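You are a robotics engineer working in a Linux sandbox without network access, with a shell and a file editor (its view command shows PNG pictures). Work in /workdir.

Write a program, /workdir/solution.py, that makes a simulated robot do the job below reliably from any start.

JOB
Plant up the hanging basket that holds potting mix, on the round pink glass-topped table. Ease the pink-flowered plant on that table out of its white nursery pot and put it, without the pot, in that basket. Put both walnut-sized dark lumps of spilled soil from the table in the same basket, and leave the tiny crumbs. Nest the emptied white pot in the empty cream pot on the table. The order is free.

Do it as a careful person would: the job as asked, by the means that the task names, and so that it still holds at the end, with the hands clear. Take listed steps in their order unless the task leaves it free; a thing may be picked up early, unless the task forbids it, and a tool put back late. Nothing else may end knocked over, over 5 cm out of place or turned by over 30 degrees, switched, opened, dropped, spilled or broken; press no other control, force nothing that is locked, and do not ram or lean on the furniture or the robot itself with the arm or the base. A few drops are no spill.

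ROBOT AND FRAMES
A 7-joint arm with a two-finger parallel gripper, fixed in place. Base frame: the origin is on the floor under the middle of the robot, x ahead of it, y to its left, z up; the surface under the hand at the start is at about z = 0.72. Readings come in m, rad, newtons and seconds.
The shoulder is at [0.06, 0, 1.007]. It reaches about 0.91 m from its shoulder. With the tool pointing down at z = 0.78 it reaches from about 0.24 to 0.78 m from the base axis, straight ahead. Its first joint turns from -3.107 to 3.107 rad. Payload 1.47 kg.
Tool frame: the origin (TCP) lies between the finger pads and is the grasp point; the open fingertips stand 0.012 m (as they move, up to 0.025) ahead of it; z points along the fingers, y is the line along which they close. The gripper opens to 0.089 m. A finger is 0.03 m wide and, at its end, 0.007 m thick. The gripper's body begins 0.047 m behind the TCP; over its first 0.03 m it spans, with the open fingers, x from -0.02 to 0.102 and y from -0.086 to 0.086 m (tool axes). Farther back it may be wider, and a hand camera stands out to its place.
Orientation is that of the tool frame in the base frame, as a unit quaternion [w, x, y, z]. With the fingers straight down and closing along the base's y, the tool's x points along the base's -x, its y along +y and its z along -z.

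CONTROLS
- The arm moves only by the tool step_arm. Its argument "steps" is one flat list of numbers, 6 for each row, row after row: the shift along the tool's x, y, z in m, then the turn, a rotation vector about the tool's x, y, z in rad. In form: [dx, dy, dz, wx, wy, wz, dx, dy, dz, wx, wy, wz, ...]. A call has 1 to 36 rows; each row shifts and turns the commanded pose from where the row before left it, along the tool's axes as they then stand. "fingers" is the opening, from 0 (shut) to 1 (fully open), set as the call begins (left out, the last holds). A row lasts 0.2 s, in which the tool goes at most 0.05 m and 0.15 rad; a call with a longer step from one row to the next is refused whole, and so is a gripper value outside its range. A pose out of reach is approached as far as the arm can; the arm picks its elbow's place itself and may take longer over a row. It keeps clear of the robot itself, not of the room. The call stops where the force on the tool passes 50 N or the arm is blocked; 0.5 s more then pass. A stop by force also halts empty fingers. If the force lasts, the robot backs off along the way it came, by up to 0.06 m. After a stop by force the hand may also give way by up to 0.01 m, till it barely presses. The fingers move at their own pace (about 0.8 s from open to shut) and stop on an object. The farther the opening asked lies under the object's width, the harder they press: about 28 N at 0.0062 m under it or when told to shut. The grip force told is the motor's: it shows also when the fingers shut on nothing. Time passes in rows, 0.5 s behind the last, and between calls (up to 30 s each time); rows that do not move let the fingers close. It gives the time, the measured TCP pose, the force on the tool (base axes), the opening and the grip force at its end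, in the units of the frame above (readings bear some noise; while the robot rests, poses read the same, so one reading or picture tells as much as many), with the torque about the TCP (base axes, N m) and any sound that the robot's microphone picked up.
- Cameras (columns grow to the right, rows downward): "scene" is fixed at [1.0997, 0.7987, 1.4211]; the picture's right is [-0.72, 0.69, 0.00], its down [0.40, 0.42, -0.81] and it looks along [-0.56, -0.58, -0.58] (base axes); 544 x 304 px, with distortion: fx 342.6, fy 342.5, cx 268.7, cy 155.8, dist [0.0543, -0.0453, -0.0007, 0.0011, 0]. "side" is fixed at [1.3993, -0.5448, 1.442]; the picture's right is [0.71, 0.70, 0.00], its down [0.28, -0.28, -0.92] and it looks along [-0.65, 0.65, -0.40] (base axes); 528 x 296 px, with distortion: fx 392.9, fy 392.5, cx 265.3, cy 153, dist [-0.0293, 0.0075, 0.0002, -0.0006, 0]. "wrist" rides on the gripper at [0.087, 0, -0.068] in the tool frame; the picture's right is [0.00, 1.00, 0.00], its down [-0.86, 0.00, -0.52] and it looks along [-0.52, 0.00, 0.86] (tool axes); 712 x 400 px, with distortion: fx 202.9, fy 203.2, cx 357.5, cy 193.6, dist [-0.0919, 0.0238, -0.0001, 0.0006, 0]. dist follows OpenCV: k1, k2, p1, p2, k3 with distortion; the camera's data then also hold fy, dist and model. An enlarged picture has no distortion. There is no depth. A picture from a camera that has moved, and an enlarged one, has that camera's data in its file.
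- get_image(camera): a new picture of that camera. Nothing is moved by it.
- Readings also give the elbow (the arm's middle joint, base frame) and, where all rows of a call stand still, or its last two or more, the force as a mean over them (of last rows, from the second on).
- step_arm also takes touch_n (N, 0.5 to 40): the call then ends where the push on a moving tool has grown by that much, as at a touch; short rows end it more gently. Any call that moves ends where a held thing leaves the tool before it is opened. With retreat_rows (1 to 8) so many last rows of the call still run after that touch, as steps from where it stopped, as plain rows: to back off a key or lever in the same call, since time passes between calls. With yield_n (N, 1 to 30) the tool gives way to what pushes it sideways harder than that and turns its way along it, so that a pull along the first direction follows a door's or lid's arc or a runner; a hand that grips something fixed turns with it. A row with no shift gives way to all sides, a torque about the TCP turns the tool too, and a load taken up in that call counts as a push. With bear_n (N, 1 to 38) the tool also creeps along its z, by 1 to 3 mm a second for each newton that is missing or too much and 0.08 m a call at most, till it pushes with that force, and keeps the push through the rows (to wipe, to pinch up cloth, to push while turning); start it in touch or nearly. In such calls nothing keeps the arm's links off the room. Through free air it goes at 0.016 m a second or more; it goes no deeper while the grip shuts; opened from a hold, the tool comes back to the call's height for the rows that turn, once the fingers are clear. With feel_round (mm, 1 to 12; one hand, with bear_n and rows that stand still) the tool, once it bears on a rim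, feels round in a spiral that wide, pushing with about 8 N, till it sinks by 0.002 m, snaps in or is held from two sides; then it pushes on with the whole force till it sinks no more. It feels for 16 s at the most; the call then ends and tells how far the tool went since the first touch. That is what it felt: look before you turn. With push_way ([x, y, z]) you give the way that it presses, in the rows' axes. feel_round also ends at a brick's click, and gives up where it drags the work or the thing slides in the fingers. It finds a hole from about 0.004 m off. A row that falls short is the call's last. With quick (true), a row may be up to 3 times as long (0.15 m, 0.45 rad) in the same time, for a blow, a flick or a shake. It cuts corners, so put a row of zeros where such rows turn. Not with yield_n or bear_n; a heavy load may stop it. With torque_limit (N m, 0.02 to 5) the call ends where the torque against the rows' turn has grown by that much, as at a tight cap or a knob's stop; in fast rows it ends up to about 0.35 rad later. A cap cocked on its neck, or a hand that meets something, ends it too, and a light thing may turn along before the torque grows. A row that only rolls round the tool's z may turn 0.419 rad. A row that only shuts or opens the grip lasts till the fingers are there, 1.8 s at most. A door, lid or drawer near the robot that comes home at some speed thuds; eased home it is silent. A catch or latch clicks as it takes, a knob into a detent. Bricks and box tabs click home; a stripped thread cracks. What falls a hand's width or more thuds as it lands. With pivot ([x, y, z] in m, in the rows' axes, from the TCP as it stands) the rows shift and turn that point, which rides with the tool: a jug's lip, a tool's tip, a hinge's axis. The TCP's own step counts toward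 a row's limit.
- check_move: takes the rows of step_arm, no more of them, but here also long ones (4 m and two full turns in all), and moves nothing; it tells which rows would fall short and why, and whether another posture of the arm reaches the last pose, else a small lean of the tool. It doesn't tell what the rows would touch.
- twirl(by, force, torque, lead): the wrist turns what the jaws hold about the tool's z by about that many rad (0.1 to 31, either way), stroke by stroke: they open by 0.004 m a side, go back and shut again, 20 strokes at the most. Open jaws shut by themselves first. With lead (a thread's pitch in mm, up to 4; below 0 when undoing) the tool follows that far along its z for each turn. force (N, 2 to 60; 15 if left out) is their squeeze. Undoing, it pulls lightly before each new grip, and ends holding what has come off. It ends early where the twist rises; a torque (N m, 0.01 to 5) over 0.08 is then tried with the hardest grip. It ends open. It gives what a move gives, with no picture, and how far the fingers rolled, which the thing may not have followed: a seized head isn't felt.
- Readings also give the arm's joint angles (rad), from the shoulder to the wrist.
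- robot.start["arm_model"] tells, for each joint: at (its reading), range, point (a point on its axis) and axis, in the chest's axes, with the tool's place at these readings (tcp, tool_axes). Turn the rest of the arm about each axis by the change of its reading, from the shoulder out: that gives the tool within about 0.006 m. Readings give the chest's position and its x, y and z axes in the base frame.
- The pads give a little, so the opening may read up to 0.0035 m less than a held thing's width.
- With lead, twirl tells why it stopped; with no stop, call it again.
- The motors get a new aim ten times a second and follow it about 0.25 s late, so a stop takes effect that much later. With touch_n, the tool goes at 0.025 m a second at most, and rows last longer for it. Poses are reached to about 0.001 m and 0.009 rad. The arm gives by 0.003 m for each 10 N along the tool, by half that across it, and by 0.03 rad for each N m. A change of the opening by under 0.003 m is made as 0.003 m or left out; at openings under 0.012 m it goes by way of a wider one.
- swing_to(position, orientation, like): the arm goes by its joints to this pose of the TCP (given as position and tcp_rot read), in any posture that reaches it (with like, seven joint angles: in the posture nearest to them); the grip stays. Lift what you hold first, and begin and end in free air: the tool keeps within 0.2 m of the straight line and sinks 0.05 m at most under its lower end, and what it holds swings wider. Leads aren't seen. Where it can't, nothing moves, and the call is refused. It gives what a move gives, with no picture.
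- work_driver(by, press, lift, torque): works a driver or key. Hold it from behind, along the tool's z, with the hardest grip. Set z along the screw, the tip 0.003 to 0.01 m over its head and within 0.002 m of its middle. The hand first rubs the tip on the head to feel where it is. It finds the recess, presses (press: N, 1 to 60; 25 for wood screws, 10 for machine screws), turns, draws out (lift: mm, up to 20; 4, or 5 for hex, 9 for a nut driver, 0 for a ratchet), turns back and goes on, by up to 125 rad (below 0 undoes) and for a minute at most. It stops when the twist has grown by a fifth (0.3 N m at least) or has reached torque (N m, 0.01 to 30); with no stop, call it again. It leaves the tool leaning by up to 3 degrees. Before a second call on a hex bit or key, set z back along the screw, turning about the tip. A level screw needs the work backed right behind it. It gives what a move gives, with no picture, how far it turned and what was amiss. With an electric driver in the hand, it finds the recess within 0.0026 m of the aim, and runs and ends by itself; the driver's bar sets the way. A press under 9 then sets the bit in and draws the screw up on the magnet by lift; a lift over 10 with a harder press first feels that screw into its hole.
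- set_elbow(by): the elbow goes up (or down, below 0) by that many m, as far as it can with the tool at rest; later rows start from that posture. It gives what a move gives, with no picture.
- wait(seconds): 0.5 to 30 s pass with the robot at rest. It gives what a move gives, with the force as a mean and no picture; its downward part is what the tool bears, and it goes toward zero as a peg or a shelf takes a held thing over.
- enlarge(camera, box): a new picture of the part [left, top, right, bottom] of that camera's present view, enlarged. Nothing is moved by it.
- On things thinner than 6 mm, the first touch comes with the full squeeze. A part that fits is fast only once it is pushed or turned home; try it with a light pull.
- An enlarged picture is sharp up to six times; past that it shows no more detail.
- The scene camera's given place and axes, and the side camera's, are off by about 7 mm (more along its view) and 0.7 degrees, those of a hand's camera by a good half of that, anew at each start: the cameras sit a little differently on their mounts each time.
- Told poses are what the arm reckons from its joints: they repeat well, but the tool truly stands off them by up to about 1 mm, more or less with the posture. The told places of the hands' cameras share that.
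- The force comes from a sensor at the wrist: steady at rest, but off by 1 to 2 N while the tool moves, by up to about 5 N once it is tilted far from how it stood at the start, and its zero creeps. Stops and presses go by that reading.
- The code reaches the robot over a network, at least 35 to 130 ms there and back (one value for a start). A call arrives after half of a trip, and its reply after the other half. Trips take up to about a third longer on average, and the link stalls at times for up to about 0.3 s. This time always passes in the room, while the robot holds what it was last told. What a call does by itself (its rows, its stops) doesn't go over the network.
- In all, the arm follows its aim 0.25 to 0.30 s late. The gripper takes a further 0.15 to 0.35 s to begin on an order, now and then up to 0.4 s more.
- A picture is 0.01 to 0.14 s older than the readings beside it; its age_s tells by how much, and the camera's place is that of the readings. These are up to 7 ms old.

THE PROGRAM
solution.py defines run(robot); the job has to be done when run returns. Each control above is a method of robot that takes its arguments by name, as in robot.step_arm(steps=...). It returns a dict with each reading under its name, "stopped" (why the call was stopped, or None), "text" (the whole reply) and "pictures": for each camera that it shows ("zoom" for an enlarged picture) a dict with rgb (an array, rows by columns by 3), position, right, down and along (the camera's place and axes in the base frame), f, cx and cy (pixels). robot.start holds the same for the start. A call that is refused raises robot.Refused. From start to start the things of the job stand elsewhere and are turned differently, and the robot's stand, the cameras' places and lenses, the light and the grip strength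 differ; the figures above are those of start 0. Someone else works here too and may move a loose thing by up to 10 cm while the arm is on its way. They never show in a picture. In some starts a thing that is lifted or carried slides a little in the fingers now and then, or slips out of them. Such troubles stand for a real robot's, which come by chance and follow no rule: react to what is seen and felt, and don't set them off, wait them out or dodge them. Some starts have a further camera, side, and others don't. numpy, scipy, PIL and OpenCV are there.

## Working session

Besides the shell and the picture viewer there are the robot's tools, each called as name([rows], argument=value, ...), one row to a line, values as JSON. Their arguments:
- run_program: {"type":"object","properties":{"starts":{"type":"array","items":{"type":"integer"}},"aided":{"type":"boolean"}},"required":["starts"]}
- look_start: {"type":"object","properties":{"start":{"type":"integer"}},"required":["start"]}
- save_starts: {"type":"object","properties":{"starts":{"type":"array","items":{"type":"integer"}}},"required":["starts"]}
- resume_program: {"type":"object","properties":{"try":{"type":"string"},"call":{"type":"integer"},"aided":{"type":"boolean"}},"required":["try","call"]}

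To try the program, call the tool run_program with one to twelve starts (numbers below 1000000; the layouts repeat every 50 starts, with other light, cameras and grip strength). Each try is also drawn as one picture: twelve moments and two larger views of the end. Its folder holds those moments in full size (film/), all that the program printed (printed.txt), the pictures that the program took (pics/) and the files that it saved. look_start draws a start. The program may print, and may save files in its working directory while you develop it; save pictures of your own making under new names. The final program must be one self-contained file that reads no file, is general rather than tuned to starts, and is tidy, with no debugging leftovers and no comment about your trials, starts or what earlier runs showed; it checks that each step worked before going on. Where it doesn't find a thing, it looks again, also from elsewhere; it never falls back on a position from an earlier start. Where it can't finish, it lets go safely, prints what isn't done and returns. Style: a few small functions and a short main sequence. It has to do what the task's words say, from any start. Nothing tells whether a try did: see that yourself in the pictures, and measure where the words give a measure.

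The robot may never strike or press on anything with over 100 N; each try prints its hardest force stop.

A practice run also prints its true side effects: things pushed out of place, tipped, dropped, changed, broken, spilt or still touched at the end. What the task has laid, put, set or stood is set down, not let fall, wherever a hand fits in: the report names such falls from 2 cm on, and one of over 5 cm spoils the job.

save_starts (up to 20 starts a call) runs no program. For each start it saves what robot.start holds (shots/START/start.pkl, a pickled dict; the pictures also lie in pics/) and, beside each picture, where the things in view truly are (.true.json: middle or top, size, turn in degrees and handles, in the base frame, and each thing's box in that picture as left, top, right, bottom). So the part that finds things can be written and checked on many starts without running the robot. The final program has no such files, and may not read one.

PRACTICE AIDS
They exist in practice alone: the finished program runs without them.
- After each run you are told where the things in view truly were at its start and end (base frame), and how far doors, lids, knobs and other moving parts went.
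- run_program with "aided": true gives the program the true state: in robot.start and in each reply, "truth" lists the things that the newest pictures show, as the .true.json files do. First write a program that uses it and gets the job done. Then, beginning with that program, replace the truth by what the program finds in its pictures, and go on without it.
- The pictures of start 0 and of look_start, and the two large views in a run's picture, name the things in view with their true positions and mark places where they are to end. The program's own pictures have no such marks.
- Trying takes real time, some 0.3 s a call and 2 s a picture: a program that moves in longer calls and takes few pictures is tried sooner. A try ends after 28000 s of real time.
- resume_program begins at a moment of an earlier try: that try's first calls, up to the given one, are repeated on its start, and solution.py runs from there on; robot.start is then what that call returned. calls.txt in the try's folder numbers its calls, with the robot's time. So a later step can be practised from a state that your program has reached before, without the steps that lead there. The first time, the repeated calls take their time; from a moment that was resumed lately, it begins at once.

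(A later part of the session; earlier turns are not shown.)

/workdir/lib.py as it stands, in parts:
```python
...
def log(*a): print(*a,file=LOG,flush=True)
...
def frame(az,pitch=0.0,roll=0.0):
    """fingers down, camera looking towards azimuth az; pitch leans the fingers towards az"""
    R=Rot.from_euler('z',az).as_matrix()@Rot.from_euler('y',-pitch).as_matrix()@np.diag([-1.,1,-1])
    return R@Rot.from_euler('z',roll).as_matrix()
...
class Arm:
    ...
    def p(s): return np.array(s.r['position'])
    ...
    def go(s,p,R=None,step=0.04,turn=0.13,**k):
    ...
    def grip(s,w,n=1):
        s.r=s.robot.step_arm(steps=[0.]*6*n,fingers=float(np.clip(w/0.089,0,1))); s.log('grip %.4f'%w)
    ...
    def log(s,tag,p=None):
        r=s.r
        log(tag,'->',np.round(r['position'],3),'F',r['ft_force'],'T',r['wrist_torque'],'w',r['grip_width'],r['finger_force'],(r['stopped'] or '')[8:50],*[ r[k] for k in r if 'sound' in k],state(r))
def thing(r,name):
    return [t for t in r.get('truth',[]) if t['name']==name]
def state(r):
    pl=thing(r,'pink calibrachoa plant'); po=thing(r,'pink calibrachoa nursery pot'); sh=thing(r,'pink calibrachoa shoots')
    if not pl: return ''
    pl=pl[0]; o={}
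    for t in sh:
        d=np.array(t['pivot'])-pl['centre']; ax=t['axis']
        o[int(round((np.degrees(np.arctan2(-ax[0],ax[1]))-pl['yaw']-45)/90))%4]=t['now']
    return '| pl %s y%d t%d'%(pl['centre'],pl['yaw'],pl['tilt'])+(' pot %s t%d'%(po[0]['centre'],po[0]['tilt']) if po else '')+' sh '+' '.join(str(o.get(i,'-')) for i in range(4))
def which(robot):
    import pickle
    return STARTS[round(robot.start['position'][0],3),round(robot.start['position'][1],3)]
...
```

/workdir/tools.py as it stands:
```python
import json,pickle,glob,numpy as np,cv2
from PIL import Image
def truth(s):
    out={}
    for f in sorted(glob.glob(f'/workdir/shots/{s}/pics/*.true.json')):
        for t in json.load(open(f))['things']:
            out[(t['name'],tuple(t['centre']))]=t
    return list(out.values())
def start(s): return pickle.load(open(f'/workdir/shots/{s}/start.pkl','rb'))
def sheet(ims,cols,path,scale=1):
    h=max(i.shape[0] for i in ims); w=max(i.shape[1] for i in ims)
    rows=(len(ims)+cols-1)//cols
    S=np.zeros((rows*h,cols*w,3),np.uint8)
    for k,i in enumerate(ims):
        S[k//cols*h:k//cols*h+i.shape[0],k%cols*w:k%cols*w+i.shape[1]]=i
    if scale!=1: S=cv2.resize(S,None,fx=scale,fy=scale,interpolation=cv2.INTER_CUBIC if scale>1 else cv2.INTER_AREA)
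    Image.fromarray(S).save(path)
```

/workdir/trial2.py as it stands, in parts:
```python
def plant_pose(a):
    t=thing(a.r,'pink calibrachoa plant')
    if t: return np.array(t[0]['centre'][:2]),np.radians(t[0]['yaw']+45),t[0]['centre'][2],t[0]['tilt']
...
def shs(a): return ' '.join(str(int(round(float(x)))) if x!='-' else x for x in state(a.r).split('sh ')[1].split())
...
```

run_program(starts=[0], aided=true)

```text
start 0: the program ran to its end; ended at 20 s after 14 calls; force stops 0; side effects: none; picture: runs/019_start0/film.png
truly, at the start (base frame, m): pink calibrachoa plant middle [0.413, 0.158, 0.776], turned -45.0 degrees; planted hanging basket middle [0.679, 0.379, 0.798], turned -35.0 degrees; soil clod middle [0.441, -0.01, 0.736], turned 29.0 degrees; soil clod middle [0.57, 0.038, 0.732], turned -29.0 degrees; pink calibrachoa nursery pot middle [0.413, 0.158, 0.781], turned -165.0 degrees; spare nursery pot middle [0.707, 0.057, 0.781], turned -45.0 degrees; plant label middle [0.417, 0.374, 0.89], turned 51.0 degrees; plant food jar lid middle [0.395, 0.393, 0.88], turned -39.0 degrees; pink calibrachoa shoots middle [0.412, 0.221, 0.901], turned to 0.2 degrees (shut 0.0, open -50.0); plant food jar middle [0.395, 0.393, 0.803], turned -39.0 degrees; pink calibrachoa shoots middle [0.343, 0.167, 0.874], turned to 0.2 degrees (shut 0.0, open -50.0); pink calibrachoa shoots middle [0.473, 0.154, 0.904], turned to 0.1 degrees (shut 0.0, open -50.0); pink calibrachoa shoots middle [0.419, 0.096, 0.896], turned to 0.1 degrees (shut 0.0, open -50.0); basket hanger hook middle [0.481, 0.474, 0.723], turned 15.0 degrees
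truly, at the end (base frame, m): pink calibrachoa plant middle [0.396, 0.209, 0.776], turned -39.0 degrees; planted hanging basket middle [0.679, 0.379, 0.798], turned -35.0 degrees; soil clod middle [0.441, -0.01, 0.736], turned 29.0 degrees; soil clod middle [0.57, 0.038, 0.732], turned -29.0 degrees; pink calibrachoa nursery pot middle [0.397, 0.207, 0.781], turned -159.0 degrees; spare nursery pot middle [0.707, 0.057, 0.781], turned -45.0 degrees; pink calibrachoa shoots middle [0.408, 0.149, 0.896], turned to 0.2 degrees (shut 0.0, open -50.0); pink calibrachoa shoots middle [0.457, 0.212, 0.904], turned to 0.3 degrees (shut 0.0, open -50.0); pink calibrachoa shoots middle [0.325, 0.211, 0.874], turned to 0.4 degrees (shut 0.0, open -50.0); pink calibrachoa shoots middle [0.388, 0.272, 0.901], turned to 0.2 degrees (shut 0.0, open -50.0); soil crumb middle [0.341, 0.168, 0.725], turned -45.0 degrees; plant label middle [0.417, 0.374, 0.89], turned 51.0 degrees; plant food jar lid middle [0.395, 0.393, 0.88], turned -39.0 degrees; plant food jar middle [0.395, 0.393, 0.803], turned -39.0 degrees
truly, parts that move: pink calibrachoa shoots turns from 0 (shut) to -50 (open) degrees: 0.2 at the start, 0.2 to 0.2 on the way, 0.2 at the end; pink calibrachoa shoots turns from 0 (shut) to -50 (open) degrees: 0.2 at the start, 0.2 to 0.2 on the way, 0.2 at the end; pink calibrachoa shoots turns from 0 (shut) to -50 (open) degrees: 0.1 at the start, 0.1 to 0.1 on the way, 0.1 at the end; pink calibrachoa shoots turns from 0 (shut) to -50 (open) degrees: 0.1 at the start, 0.1 to 0.1 on the way, 0.1 at the end; pink calibrachoa shoots turns from 0 (shut) to -50 (open) degrees: 0.2 at the start, 0.2 to 0.2 on the way, 0.2 at the end; pink calibrachoa shoots turns from 0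 (shut) to -50 (open) degrees: 0.3 at the start, 0.3 to 0.3 on the way, 0.3 at the end; pink calibrachoa shoots turns from 0 (shut) to -50 (open) degrees: 0.4 at the start, 0.4 to 0.4 on the way, 0.4 at the end; pink calibrachoa shoots turns from 0 (shut) to -50 (open) degrees: 0.2 at the start, 0.2 to 0.2 on the way, 0.2 at the end
[0.413      0.04286581 0.89458997] [ 0.          0.83164131 -0.55533569] [ 0.         -0.55533569 -0.83164131]
[0.46922355 0.06061796 0.90501355] [-0.38914855  0.67402506 -0.6279161 ] [ 0.31395805 -0.54379129 -0.7782971 ]
```

```bash
cd /workdir && ls runs/019_start0/pics; python3 -c "
from tools import *
fs=sorted(f for f in glob.glob('runs/019_start0/pics/*.png') if '000_' not in f)
sheet([np.array(Image.open(f).convert('RGB')) for f in fs],2,'v/a.png')"
```

```text
000_scene.json
000_scene.png
000_side.json
000_side.png
000_wrist.json
000_wrist.png
007_wrist.json
007_wrist.png
008_zoom.json
008_zoom.png
009_zoom.json
009_zoom.png
013_wrist.json
013_wrist.png
015_zoom.json
015_zoom.png
016_zoom.json
016_zoom.png
```

View /workdir/v/a.png

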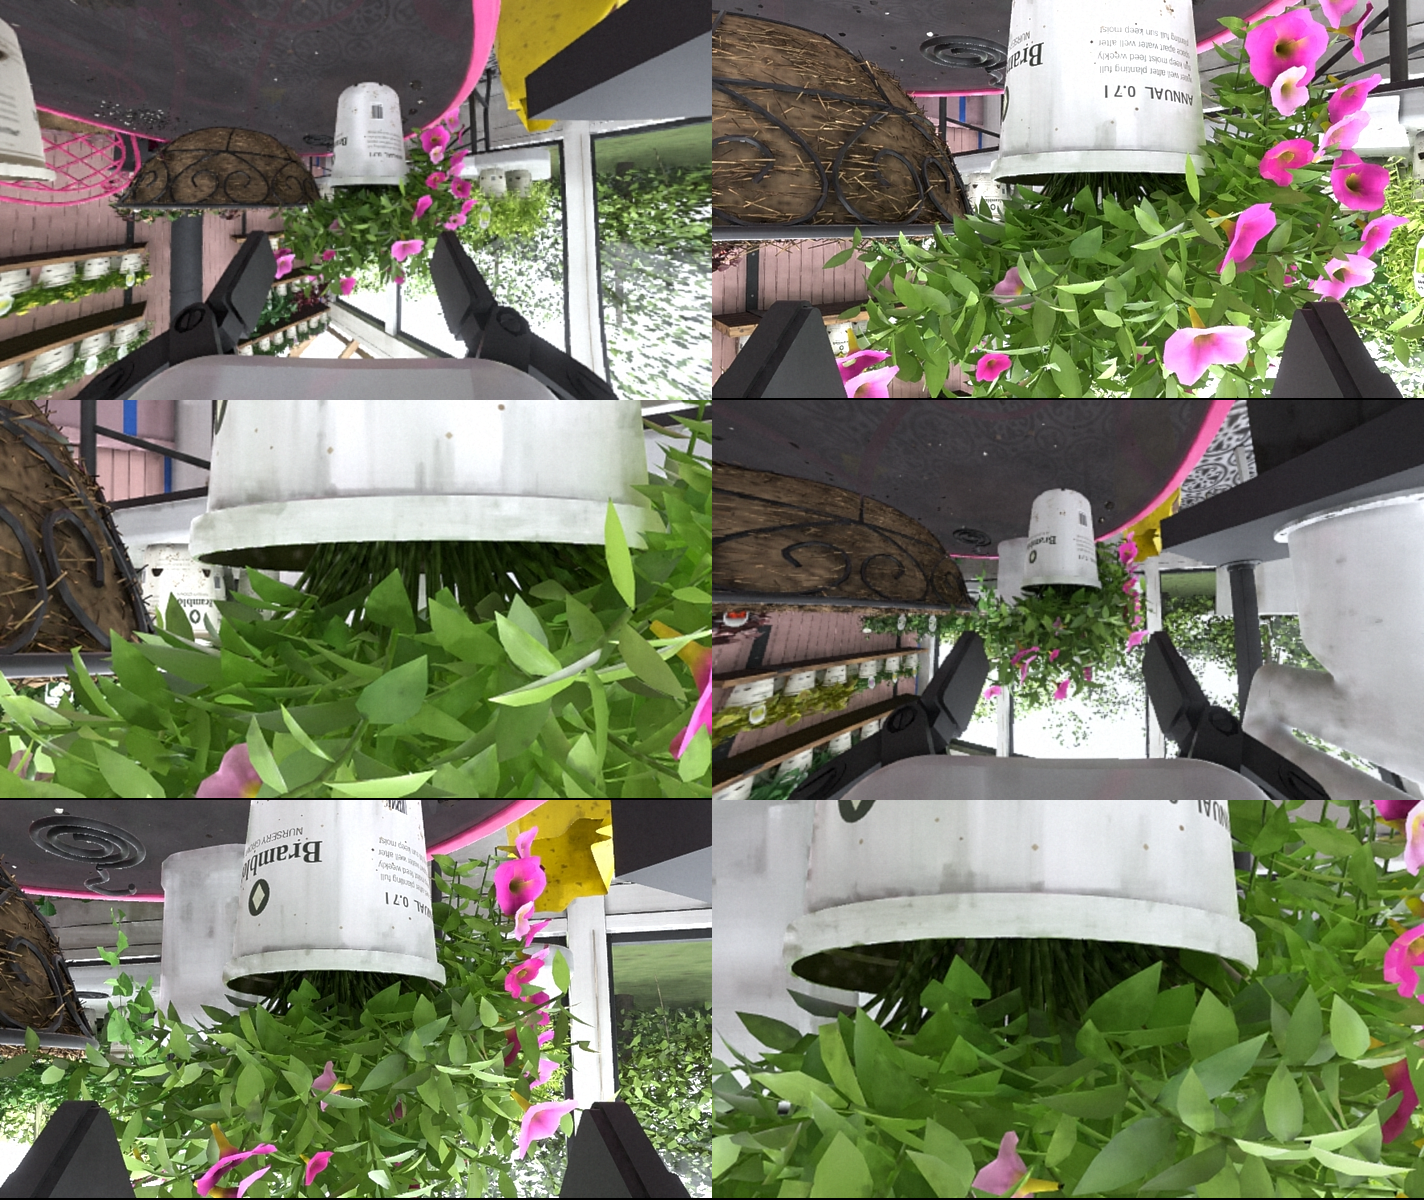

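```bash
cd /workdir && cat > e10.py <<'E'
def run(robot):
    a=Arm(robot); k=which(robot)
    P,yaw,_,_=plant_pose(a)
    def show(t): print(t,np.round(a.p,3),'w %.3f %d'%(a.r['grip_width'],a.r['finger_force']),a.F-F0,shs(a),state(a.r).split(' sh')[0][5:].replace(', ',' '))
    az,pit,z,w={0:(90,95,0.860,0.089),32:(90,90,0.860,0.05)}[k]
    u=np.array([np.cos(np.radians(az)),np.sin(np.radians(az))])
    a.go([0.45,-0.05,1.12],frame(1.2))
    R=frame(np.radians(az),np.radians(pit))
    a.go(np.r_[P-0.2*u,1.0],R); a.go(np.r_[P-0.18*u,0.87],R,fingers=w/0.089); a.go(np.r_[P-0.15*u,0.848],R); F0=a.F
    a.go(np.r_[P-0.085*u,0.848],R,step=0.01); show('')
    a.go(np.r_[P-0.085*u,z],R,step=0.005); show('')
    for s in np.arange(-0.075,0.05,0.0125):
        a.go(np.r_[P+s*u,z],R,step=0.005); show('')
        Q,_,_,t=plant_pose(a)
        if t>25 or (Q-a.p[:2])@u<0.008: break
    robot.enlarge(camera='side',box=[130,70,280,225])
    for w in (0.06,0.045,0.035,0.025,0.015,0.005):
        a.grip(w); show('g')
        if a.r['finger_force']>15: break
    a.go(a.p+[0,0,0.03],R,step=0.005); show('up')
    robot.enlarge(camera='side',box=[130,70,280,225]); robot.enlarge(camera='scene',box=[210,50,360,180]); robot.get_image(camera='wrist')
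E
cat lib.py trial2.py e10.py > solution.py
```

```text
(no output)
```

run_program(starts=[0,32], aided=true)

```text
start 0: the program ran to its end; ended at 35 s after 23 calls; force stops 0; side effects: label on jar was pushed out of place; pink main shoots2 is still touched; picture: runs/020_start0/film.png
truly, at the start (base frame, m): pink calibrachoa plant middle [0.413, 0.158, 0.776], turned -45.0 degrees; planted hanging basket middle [0.679, 0.379, 0.798], turned -35.0 degrees; soil clod middle [0.441, -0.01, 0.736], turned 29.0 degrees; soil clod middle [0.57, 0.038, 0.732], turned -29.0 degrees; pink calibrachoa nursery pot middle [0.413, 0.158, 0.781], turned -165.0 degrees; spare nursery pot middle [0.707, 0.057, 0.781], turned -45.0 degrees; plant label middle [0.417, 0.374, 0.89], turned 51.0 degrees; plant food jar lid middle [0.395, 0.393, 0.88], turned -39.0 degrees; pink calibrachoa shoots middle [0.412, 0.221, 0.901], turned to 0.2 degrees (shut 0.0, open -50.0); plant food jar middle [0.395, 0.393, 0.803], turned -39.0 degrees; pink calibrachoa shoots middle [0.343, 0.167, 0.874], turned to 0.2 degrees (shut 0.0, open -50.0); pink calibrachoa shoots middle [0.473, 0.154, 0.904], turned to 0.1 degrees (shut 0.0, open -50.0); pink calibrachoa shoots middle [0.419, 0.096, 0.896], turned to 0.1 degrees (shut 0.0, open -50.0); basket hanger hook middle [0.481, 0.474, 0.723], turned 15.0 degrees
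truly, at the end (base frame, m): pink calibrachoa plant middle [0.41, 0.218, 0.787], turned -41.0 degrees; planted hanging basket middle [0.679, 0.379, 0.798], turned -35.0 degrees; soil clod middle [0.448, -0.001, 0.736], turned 10.0 degrees; soil clod middle [0.57, 0.038, 0.732], turned -29.0 degrees; pink calibrachoa nursery pot middle [0.41, 0.219, 0.792], turned -164.0 degrees; spare nursery pot middle [0.707, 0.057, 0.781], turned -45.0 degrees; pink calibrachoa shoots middle [0.404, 0.261, 0.917], turned to -15.4 degrees (shut 0.0, open -50.0); pink calibrachoa shoots middle [0.451, 0.292, 0.901], turned to -6.3 degrees (shut 0.0, open -50.0); pink calibrachoa shoots middle [0.333, 0.282, 0.853], turned to 1.0 degrees (shut 0.0, open -50.0); pink calibrachoa shoots middle [0.403, 0.34, 0.858], turned to -4.7 degrees (shut 0.0, open -50.0); plant food jar lid middle [0.419, 0.451, 0.885], turned -46.0 degrees; plant food jar middle [0.409, 0.438, 0.81], turned -46.0 degrees; plant label middle [0.489, 0.472, 0.787], turned 157.0 degrees; basket hanger hook middle [0.481, 0.474, 0.723], turned 15.0 degrees
truly, parts that move: pink calibrachoa shoots turns from 0 (shut) to -50 (open) degrees: 0.2 at the start, 0.2 to 0.2 on the way, 0.2 at the end; pink calibrachoa shoots turns from 0 (shut) to -50 (open) degrees: 0.2 at the start, 0.2 to 0.2 on the way, 0.2 at the end; pink calibrachoa shoots turns from 0 (shut) to -50 (open) degrees: 0.1 at the start, 0.1 to 0.1 on the way, 0.1 at the end; pink calibrachoa shoots turns from 0 (shut) to -50 (open) degrees: 0.1 at the start, 0.1 to 0.1 on the way, 0.1 at the end; pink calibrachoa shoots turns from 0 (shut) to -50 (open) degrees: -0 at the start, -10.4 to -0 on the way, -10.4 at the end; pink calibrachoa shoots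 turns from 0 (shut) to -50 (open) degrees: 0.3 at the start, 0.3 to 0.4 on the way, 0.4 at the end; pink calibrachoa shoots turns from 0 (shut) to -50 (open) degrees: 0.2 at the start, 0.2 to 0.2 on the way, 0.2 at the end; pink calibrachoa shoots turns from 0 (shut) to -50 (open) degrees: 0.1 at the start, 0.1 to 0.1 on the way, 0.1 at the end
 [0.413 0.073 0.848] w 0.089 0 [ 0.1 -0.3 -0.1] 0 0 0 0 [0.42 0.178 0.776] y-42 t0 pot [0.419 0.175 0.781] t0
 [0.413 0.073 0.861] w 0.089 0 [-0.1 -0.1 -0.1] 0 0 0 -3 [0.42 0.178 0.776] y-42 t0 pot [0.419 0.175 0.781] t0
 [0.413 0.082 0.86 ] w 0.089 0 [ 0.  -0.1 -0.1] 0 0 0 -6 [0.42 0.178 0.776] y-42 t0 pot [0.419 0.175 0.781] t0
 [0.413 0.096 0.859] w 0.089 0 [ 0.3 -0.5 -0.6] 0 0 0 -10 [0.42 0.178 0.776] y-42 t0 pot [0.419 0.175 0.781] t0
 [0.413 0.108 0.861] w 0.089 0 [ 0.4 -1.   0.4] 0 0 1 -10 [0.419 0.181 0.778] y-42 t3 pot [0.419 0.178 0.783] t3
 [0.413 0.121 0.86 ] w 0.089 0 [ 0.2 -0.9  0.1] 0 0 2 -6 [0.418 0.185 0.78] y-45 t6 pot [0.417 0.183 0.785] t6
 [0.412 0.133 0.86 ] w 0.089 0 [ 0.6 -0.7 -0.2] 0 0 1 -4 [0.417 0.189 0.781] y-46 t10 pot [0.416 0.187 0.787] t9
 [0.413 0.146 0.86 ] w 0.089 0 [ 0.1 -0.8 -0.3] 0 0 -2 -5 [0.416 0.191 0.782] y-47 t12 pot [0.416 0.189 0.787] t11
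 [0.413 0.158 0.859] w 0.089 0 [ 0.4 -0.7 -0.5] -1 -2 -3 -1 [0.416 0.193 0.783] y-47 t13 pot [0.416 0.191 0.788] t13
 [0.413 0.171 0.86 ] w 0.089 0 [ 0.2 -0.4 -0.7] -1 1 -4 0 [0.416 0.196 0.784] y-47 t16 pot [0.415 0.195 0.789] t16
 [0.414 0.182 0.86 ] w 0.089 0 [ 0.5 -0.7  0.1] 0 -3 -4 0 [0.415 0.201 0.785] y-45 t20 pot [0.415 0.2 0.791] t20
 [0.412 0.196 0.86 ] w 0.089 0 [ 0.7 -0.9  0. ] 0 -9 0 0 [0.415 0.208 0.786] y-44 t26 pot [0.414 0.207 0.792] t26
g [0.413 0.196 0.861] w 0.070 26 [-0.8 -2.   5. ] -7 -11 0 0 [0.415 0.217 0.788] y-45 t33 pot [0.415 0.219 0.792] t35
up [0.412 0.196 0.888] w 0.060 0 [-0.3 -0.5 -0.2] -6 -5 1 -16 [0.41 0.218 0.787] y-41 t36 pot [0.41 0.219 0.792] t36

start 32: the program ran to its end; ended at 41 s after 28 calls; force stops 0; side effects: pink main shoots2 is still touched; picture: runs/020_start32/film.png
truly, at the start (base frame, m): pink calibrachoa plant middle [0.413, 0.158, 0.776], turned -45.0 degrees; planted hanging basket middle [0.679, 0.379, 0.798], turned -35.0 degrees; soil clod middle [0.461, -0.002, 0.736], turned 84.0 degrees; soil clod middle [0.616, -0.016, 0.732], turned -16.0 degrees; pink calibrachoa nursery pot middle [0.413, 0.158, 0.781], turned -165.0 degrees; spare nursery pot middle [0.707, 0.057, 0.781], turned -45.0 degrees; pink calibrachoa shoots middle [0.412, 0.221, 0.901], turned to 0.2 degrees (shut 0.0, open -50.0); plant label middle [0.417, 0.374, 0.89], turned 51.0 degrees; pink calibrachoa shoots middle [0.473, 0.154, 0.904], turned to 0.1 degrees (shut 0.0, open -50.0); pink calibrachoa shoots middle [0.343, 0.167, 0.874], turned to 0.2 degrees (shut 0.0, open -50.0); plant food jar lid middle [0.395, 0.393, 0.88], turned -39.0 degrees; pink calibrachoa shoots middle [0.419, 0.096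, 0.896], turned to 0.1 degrees (shut 0.0, open -50.0); plant food jar middle [0.395, 0.393, 0.803], turned -39.0 degrees
truly, at the end (base frame, m): pink calibrachoa plant middle [0.417, 0.269, 0.783], turned -78.0 degrees; planted hanging basket middle [0.679, 0.38, 0.798], turned -36.0 degrees; soil clod middle [0.461, -0.002, 0.736], turned 84.0 degrees; soil clod middle [0.616, -0.016, 0.732], turned -16.0 degrees; pink calibrachoa nursery pot middle [0.417, 0.268, 0.788], turned 163.0 degrees; spare nursery pot middle [0.707, 0.057, 0.781], turned -45.0 degrees; pink calibrachoa shoots middle [0.4, 0.268, 0.919], turned to -20.0 degrees (shut 0.0, open -50.0); pink calibrachoa shoots middle [0.462, 0.263, 0.917], turned to -0.5 degrees (shut 0.0, open -50.0); pink calibrachoa shoots middle [0.442, 0.342, 0.902], turned to -8.5 degrees (shut 0.0, open -50.0); pink calibrachoa shoots middle [0.362, 0.336, 0.867], turned to -0.2 degrees (shut 0.0, open -50.0); soil crumb middle [0.336, 0.272, 0.725], turned -45.0 degrees; soil crumb middle [0.339, 0.305, 0.724], turned -45.0 degrees; plant food jar middle [0.413, 0.438, 0.81], turned -24.0 degrees; plant food jar lid middle [0.418, 0.455, 0.885], turned -24.0 degrees; plant label middle [0.448, 0.457, 0.893], turned 80.0 degrees; basket hanger cord middle [0.498, 0.392, 0.723]
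truly, parts that move: pink calibrachoa shoots turns from 0 (shut) to -50 (open) degrees: 0.2 at the start, 0.2 to 0.2 on the way, 0.2 at the end; pink calibrachoa shoots turns from 0 (shut) to -50 (open) degrees: 0.1 at the start, 0.1 to 0.1 on the way, 0.1 at the end; pink calibrachoa shoots turns from 0 (shut) to -50 (open) degrees: 0.2 at the start, 0.2 to 0.2 on the way, 0.2 at the end; pink calibrachoa shoots turns from 0 (shut) to -50 (open) degrees: 0.1 at the start, 0.1 to 0.1 on the way, 0.1 at the end; pink calibrachoa shoots turns from 0 (shut) to -50 (open) degrees: -0 at the start, -0 to -0 on the way, -0 at the end; pink calibrachoa shoots turns from 0 (shut) to -50 (open) degrees: 0.2 at the start, 0.2 to 0.2 on the way, 0.2 at the end; pink calibrachoa shoots turns from 0 (shut) to -50 (open) degrees: 0.4 at the start, 0.4 to 0.4 on the way, 0.4 at the end; pink calibrachoa shoots turns from 0 (shut) to -50 (open) degrees: -0.1 at the start, -0.1 to -0.1 on the way, -0.1 at the end
 [0.412 0.073 0.848] w 0.050 0 [ 0.3  0.2 -0.2] 0 0 0 0 [0.426 0.215 0.776] y-52 t0 pot [0.425 0.213 0.781] t0
 [0.414 0.073 0.86 ] w 0.050 0 [ 0.4 -0.3 -0.1] 0 0 0 0 [0.426 0.215 0.776] y-52 t0 pot [0.425 0.213 0.781] t0
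 [0.413 0.083 0.861] w 0.050 0 [0.6 0.3 0. ] 0 0 0 0 [0.431 0.219 0.776] y-55 t0 pot [0.431 0.217 0.781] t0
 [0.413 0.096 0.86 ] w 0.050 0 [ 0.1 -1.2  0.5] 0 -1 0 1 [0.435 0.228 0.776] y-58 t0 pot [0.435 0.226 0.781] t0
 [0.411 0.105 0.86 ] w 0.046 4 [-5.5 -7.2  2.6] -2 -2 0 -2 [0.437 0.236 0.776] y-61 t0 pot [0.436 0.234 0.781] t0
 [0.413 0.119 0.86 ] w 0.052 5 [-6.7 -9.8  4.8] -4 -3 0 -3 [0.434 0.247 0.776] y-67 t0 pot [0.433 0.245 0.781] t0
 [0.416 0.137 0.859] w 0.050 0 [ 0.4 -0.2 -0.2] 0 -2 0 -7 [0.427 0.252 0.776] y-69 t0 pot [0.426 0.249 0.781] t0
 [0.413 0.146 0.86 ] w 0.050 0 [ 0.9 -0.3  0. ] 0 -2 0 -11 [0.427 0.252 0.776] y-69 t0 pot [0.426 0.249 0.781] t0
 [0.413 0.158 0.859] w 0.050 0 [ 0.4 -0.3 -0.7] 0 -2 0 -15 [0.427 0.252 0.776] y-69 t0 pot [0.426 0.249 0.781] t0
 [0.413 0.171 0.86 ] w 0.050 0 [ 0.7 -0.9 -0.4] 0 -5 0 -17 [0.427 0.254 0.777] y-69 t2 pot [0.426 0.251 0.782] t2
 [0.413 0.182 0.86 ] w 0.050 0 [-0.2 -2.4 -0.7] 1 -7 -1 -16 [0.425 0.257 0.779] y-71 t5 pot [0.424 0.255 0.784] t4
 [0.413 0.196 0.86 ] w 0.051 0 [-0.7 -2.5 -0.4] 1 -8 -2 -14 [0.422 0.263 0.78] y-76 t8 pot [0.422 0.261 0.786] t8
g [0.413 0.196 0.859] w 0.060 0 [-1.4 -1.1 -2.4] 1 -7 0 -14 [0.423 0.261 0.78] y-74 t7 pot [0.422 0.259 0.785] t7
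g [0.413 0.196 0.86 ] w 0.046 0 [-0.4 -1.8  0.2] 0 -7 0 -14 [0.421 0.264 0.781] y-75 t8 pot [0.421 0.261 0.786] t8
g [0.413 0.196 0.86 ] w 0.035 0 [-0.6 -1.7 -0.4] 0 -7 0 -13 [0.421 0.264 0.781] y-75 t9 pot [0.421 0.262 0.786] t9
g [0.413 0.196 0.86 ] w 0.025 0 [ 0.2 -0.6 -0.4] 0 -7 0 -13 [0.42 0.265 0.781] y-76 t9 pot [0.42 0.263 0.786] t9
g [0.413 0.197 0.859] w 0.015 0 [ 0.3 -0.4 -0.3] 0 -6 0 -12 [0.418 0.265 0.781] y-77 t10 pot [0.418 0.263 0.787] t9
g [0.413 0.196 0.859] w 0.004 0 [ 0.3 -0.2 -0.7] 0 -5 0 -12 [0.416 0.265 0.781] y-79 t10 pot [0.415 0.263 0.787] t9
up [0.413 0.196 0.89 ] w 0.004 0 [ 0.6 -0.7 -0.9] 0 -8 0 -20 [0.417 0.269 0.783] y-78 t13 pot [0.417 0.268 0.788] t13
```

```bash
cd /workdir
cat > e10.py <<'E'
def run(robot):
    a=Arm(robot); k=which(robot); a.log=lambda *x:None
    B=np.array(thing(a.r,'planted hanging basket')[0]['centre'][:2])
    if k==32:
        P=plant_pose(a)[0]
        a.go([0.45,0.0,1.12],frame(1.2))
        for az in (30,40,55,70):
          for pit in (90,70,50):
            u=np.array([np.cos(np.radians(az)),np.sin(np.radians(az))]); out=[]
            for s in (-0.14,-0.06,0.0,0.08):
                p=np.r_[P+s*u,0.86]; R=frame(np.radians(az),np.radians(pit))
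                t=robot.check_move(steps=[*map(float,a.R.T@(p-a.p)),*map(float,Rot.from_matrix(a.R.T@R).as_rotvec())])['text']
                log(az,pit,s,t)
        return
    R=frame(np.radians(50),np.radians(15))
    a.go([0.55,0.3,1.12],R); a.grip(0.0)
    robot.get_image(camera='wrist')
    a.go(np.r_[B,1.05]-[0.03,0.03,0],R); robot.get_image(camera='wrist'); robot.enlarge(camera='wrist',box=[200,80,520,260])
    u=np.array([np.cos(0.53),np.sin(0.53)]); v=np.array([-u[1],u[0]])
    for t in (0,-0.05,0.05):
        row=[]
        for s in (-0.12,-0.09,-0.06,-0.03,0,0.03):
            q=B+s*u+t*v; at=lambda z: np.r_[q,z]-0.025*R[:,2]
            a.go(at(0.9),R); a.go(at(0.86),R); a.go(at(0.74),R,step=0.004,touch_n=3); z=(a.p+0.025*R[:,2])[2]
            row.append('%.3f'%z); a.go(at(0.9),R)
        print(t,row)
    a.go(np.r_[B,1.05]-[0.03,0.03,0],R); robot.enlarge(camera='wrist',box=[200,80,520,260])
E
cat lib.py trial2.py e10.py > solution.py
```

```text
(no output)
```

run_program(starts=[0,32], aided=true)

```text
start 0: the program ran to its end; ended at 166 s after 81 calls; force stops 0; side effects: none; picture: runs/021_start0/film.png
truly, at the start (base frame, m): pink calibrachoa plant middle [0.413, 0.158, 0.776], turned -45.0 degrees; planted hanging basket middle [0.679, 0.379, 0.798], turned -35.0 degrees; soil clod middle [0.441, -0.01, 0.736], turned 29.0 degrees; soil clod middle [0.57, 0.038, 0.732], turned -29.0 degrees; pink calibrachoa nursery pot middle [0.413, 0.158, 0.781], turned -165.0 degrees; spare nursery pot middle [0.707, 0.057, 0.781], turned -45.0 degrees; plant label middle [0.417, 0.374, 0.89], turned 51.0 degrees; plant food jar lid middle [0.395, 0.393, 0.88], turned -39.0 degrees; pink calibrachoa shoots middle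 [0.412, 0.221, 0.901], turned to 0.2 degrees (shut 0.0, open -50.0); plant food jar middle [0.395, 0.393, 0.803], turned -39.0 degrees; pink calibrachoa shoots middle [0.343, 0.167, 0.874], turned to 0.2 degrees (shut 0.0, open -50.0); pink calibrachoa shoots middle [0.473, 0.154, 0.904], turned to 0.1 degrees (shut 0.0, open -50.0); pink calibrachoa shoots middle [0.419, 0.096, 0.896], turned to 0.1 degrees (shut 0.0, open -50.0); basket hanger hook middle [0.481, 0.474, 0.723], turned 15.0 degrees
truly, at the end (base frame, m): pink calibrachoa plant middle [0.41, 0.157, 0.776], turned -45.0 degrees; planted hanging basket middle [0.679, 0.379, 0.798], turned -35.0 degrees; soil clod middle [0.441, -0.01, 0.736], turned 29.0 degrees; soil clod middle [0.57, 0.038, 0.732], turned -29.0 degrees; pink calibrachoa nursery pot middle [0.41, 0.157, 0.781], turned -165.0 degrees; spare nursery pot middle [0.707, 0.057, 0.781], turned -45.0 degrees; plant label middle [0.417, 0.374, 0.89], turned 51.0 degrees; pink calibrachoa shoots middle [0.471, 0.153, 0.903], turned to 0.6 degrees (shut 0.0, open -50.0); plant food jar lid middle [0.395, 0.393, 0.88], turned -39.0 degrees; pink calibrachoa shoots middle [0.408, 0.22, 0.901], turned to 0.2 degrees (shut 0.0, open -50.0); plant food jar middle [0.395, 0.393, 0.803], turned -39.0 degrees; pink calibrachoa shoots middle [0.416, 0.096, 0.896], turned to 0.1 degrees (shut 0.0, open -50.0); basket hanger hook middle [0.481, 0.474, 0.723], turned 15.0 degrees; pink calibrachoa shoots middle [0.339, 0.166, 0.873], turned to 0.5 degrees (shut 0.0, open -50.0)
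truly, parts that move: pink calibrachoa shoots turns from 0 (shut) to -50 (open) degrees: 0.2 at the start, 0.2 to 0.2 on the way, 0.2 at the end; pink calibrachoa shoots turns from 0 (shut) to -50 (open) degrees: 0.2 at the start, 0.2 to 0.3 on the way, 0.3 at the end; pink calibrachoa shoots turns from 0 (shut) to -50 (open) degrees: 0.1 at the start, -0.1 to 0.1 on the way, -0.1 at the end; pink calibrachoa shoots turns from 0 (shut) to -50 (open) degrees: 0.1 at the start, 0.1 to 0.1 on the way, 0.1 at the end; pink calibrachoa shoots turns from 0 (shut) to -50 (open) degrees: 0.7 at the start, 0.6 to 0.7 on the way, 0.6 at the end; pink calibrachoa shoots turns from 0 (shut) to -50 (open) degrees: 0.2 at the start, 0.2 to 0.2 on the way, 0.2 at the end; pink calibrachoa shoots turns from 0 (shut) to -50 (open) degrees: 0.1 at the start, 0.1 to 0.1 on the way, 0.1 at the end; pink calibrachoa shoots turns from 0 (shut) to -50 (open) degrees: 0.5 at the start, 0.5 to 0.5 on the way, 0.5 at the end
0 ['0.813', '0.796', '0.811', '0.765', '0.784', '0.773']
-0.05 ['0.858', '0.790', '0.804', '0.802', '0.774', '0.774']
0.05 ['0.820', '0.801', '0.811', '0.773', '0.780', '0.769']

start 32: the program ran to its end; ended at 13 s after 50 calls; force stops 0; side effects: none; picture: runs/021_start32/film.png
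truly, at the start (base frame, m): pink calibrachoa plant middle [0.413, 0.158, 0.776], turned -45.0 degrees; planted hanging basket middle [0.679, 0.379, 0.798], turned -35.0 degrees; soil clod middle [0.461, -0.002, 0.736], turned 84.0 degrees; soil clod middle [0.616, -0.016, 0.732], turned -16.0 degrees; pink calibrachoa nursery pot middle [0.413, 0.158, 0.781], turned -165.0 degrees; spare nursery pot middle [0.707, 0.057, 0.781], turned -45.0 degrees; pink calibrachoa shoots middle [0.412, 0.221, 0.901], turned to 0.2 degrees (shut 0.0, open -50.0); plant label middle [0.417, 0.374, 0.89], turned 51.0 degrees; pink calibrachoa shoots middle [0.473, 0.154, 0.904], turned to 0.1 degrees (shut 0.0, open -50.0); pink calibrachoa shoots middle [0.343, 0.167, 0.874], turned to 0.2 degrees (shut 0.0, open -50.0); plant food jar lid middle [0.395, 0.393, 0.88], turned -39.0 degrees; pink calibrachoa shoots middle [0.419, 0.096, 0.896], turned to 0.1 degrees (shut 0.0, open -50.0); plant food jar middle [0.395, 0.393, 0.803], turned -39.0 degrees
truly, at the end (base frame, m): pink calibrachoa plant middle [0.413, 0.158, 0.776], turned -45.0 degrees; planted hanging basket middle [0.679, 0.379, 0.798], turned -35.0 degrees; soil clod middle [0.461, -0.002, 0.736], turned 84.0 degrees; soil clod middle [0.616, -0.016, 0.732], turned -16.0 degrees; pink calibrachoa nursery pot middle [0.413, 0.158, 0.781], turned -165.0 degrees; spare nursery pot middle [0.707, 0.057, 0.781], turned -45.0 degrees; pink calibrachoa shoots middle [0.419, 0.096, 0.896], turned to 0.1 degrees (shut 0.0, open -50.0); pink calibrachoa shoots middle [0.473, 0.154, 0.904], turned to 0.1 degrees (shut 0.0, open -50.0); pink calibrachoa shoots middle [0.412, 0.221, 0.901], turned to 0.2 degrees (shut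 0.0, open -50.0); pink calibrachoa shoots middle [0.343, 0.167, 0.874], turned to 0.2 degrees (shut 0.0, open -50.0); plant label middle [0.417, 0.374, 0.89], turned 51.0 degrees
truly, parts that move: pink calibrachoa shoots turns from 0 (shut) to -50 (open) degrees: 0.2 at the start, 0.2 to 0.2 on the way, 0.2 at the end; pink calibrachoa shoots turns from 0 (shut) to -50 (open) degrees: 0.1 at the start, 0.1 to 0.1 on the way, 0.1 at the end; pink calibrachoa shoots turns from 0 (shut) to -50 (open) degrees: 0.2 at the start, 0.2 to 0.2 on the way, 0.2 at the end; pink calibrachoa shoots turns from 0 (shut) to -50 (open) degrees: 0.1 at the start, 0.1 to 0.1 on the way, 0.1 at the end
```

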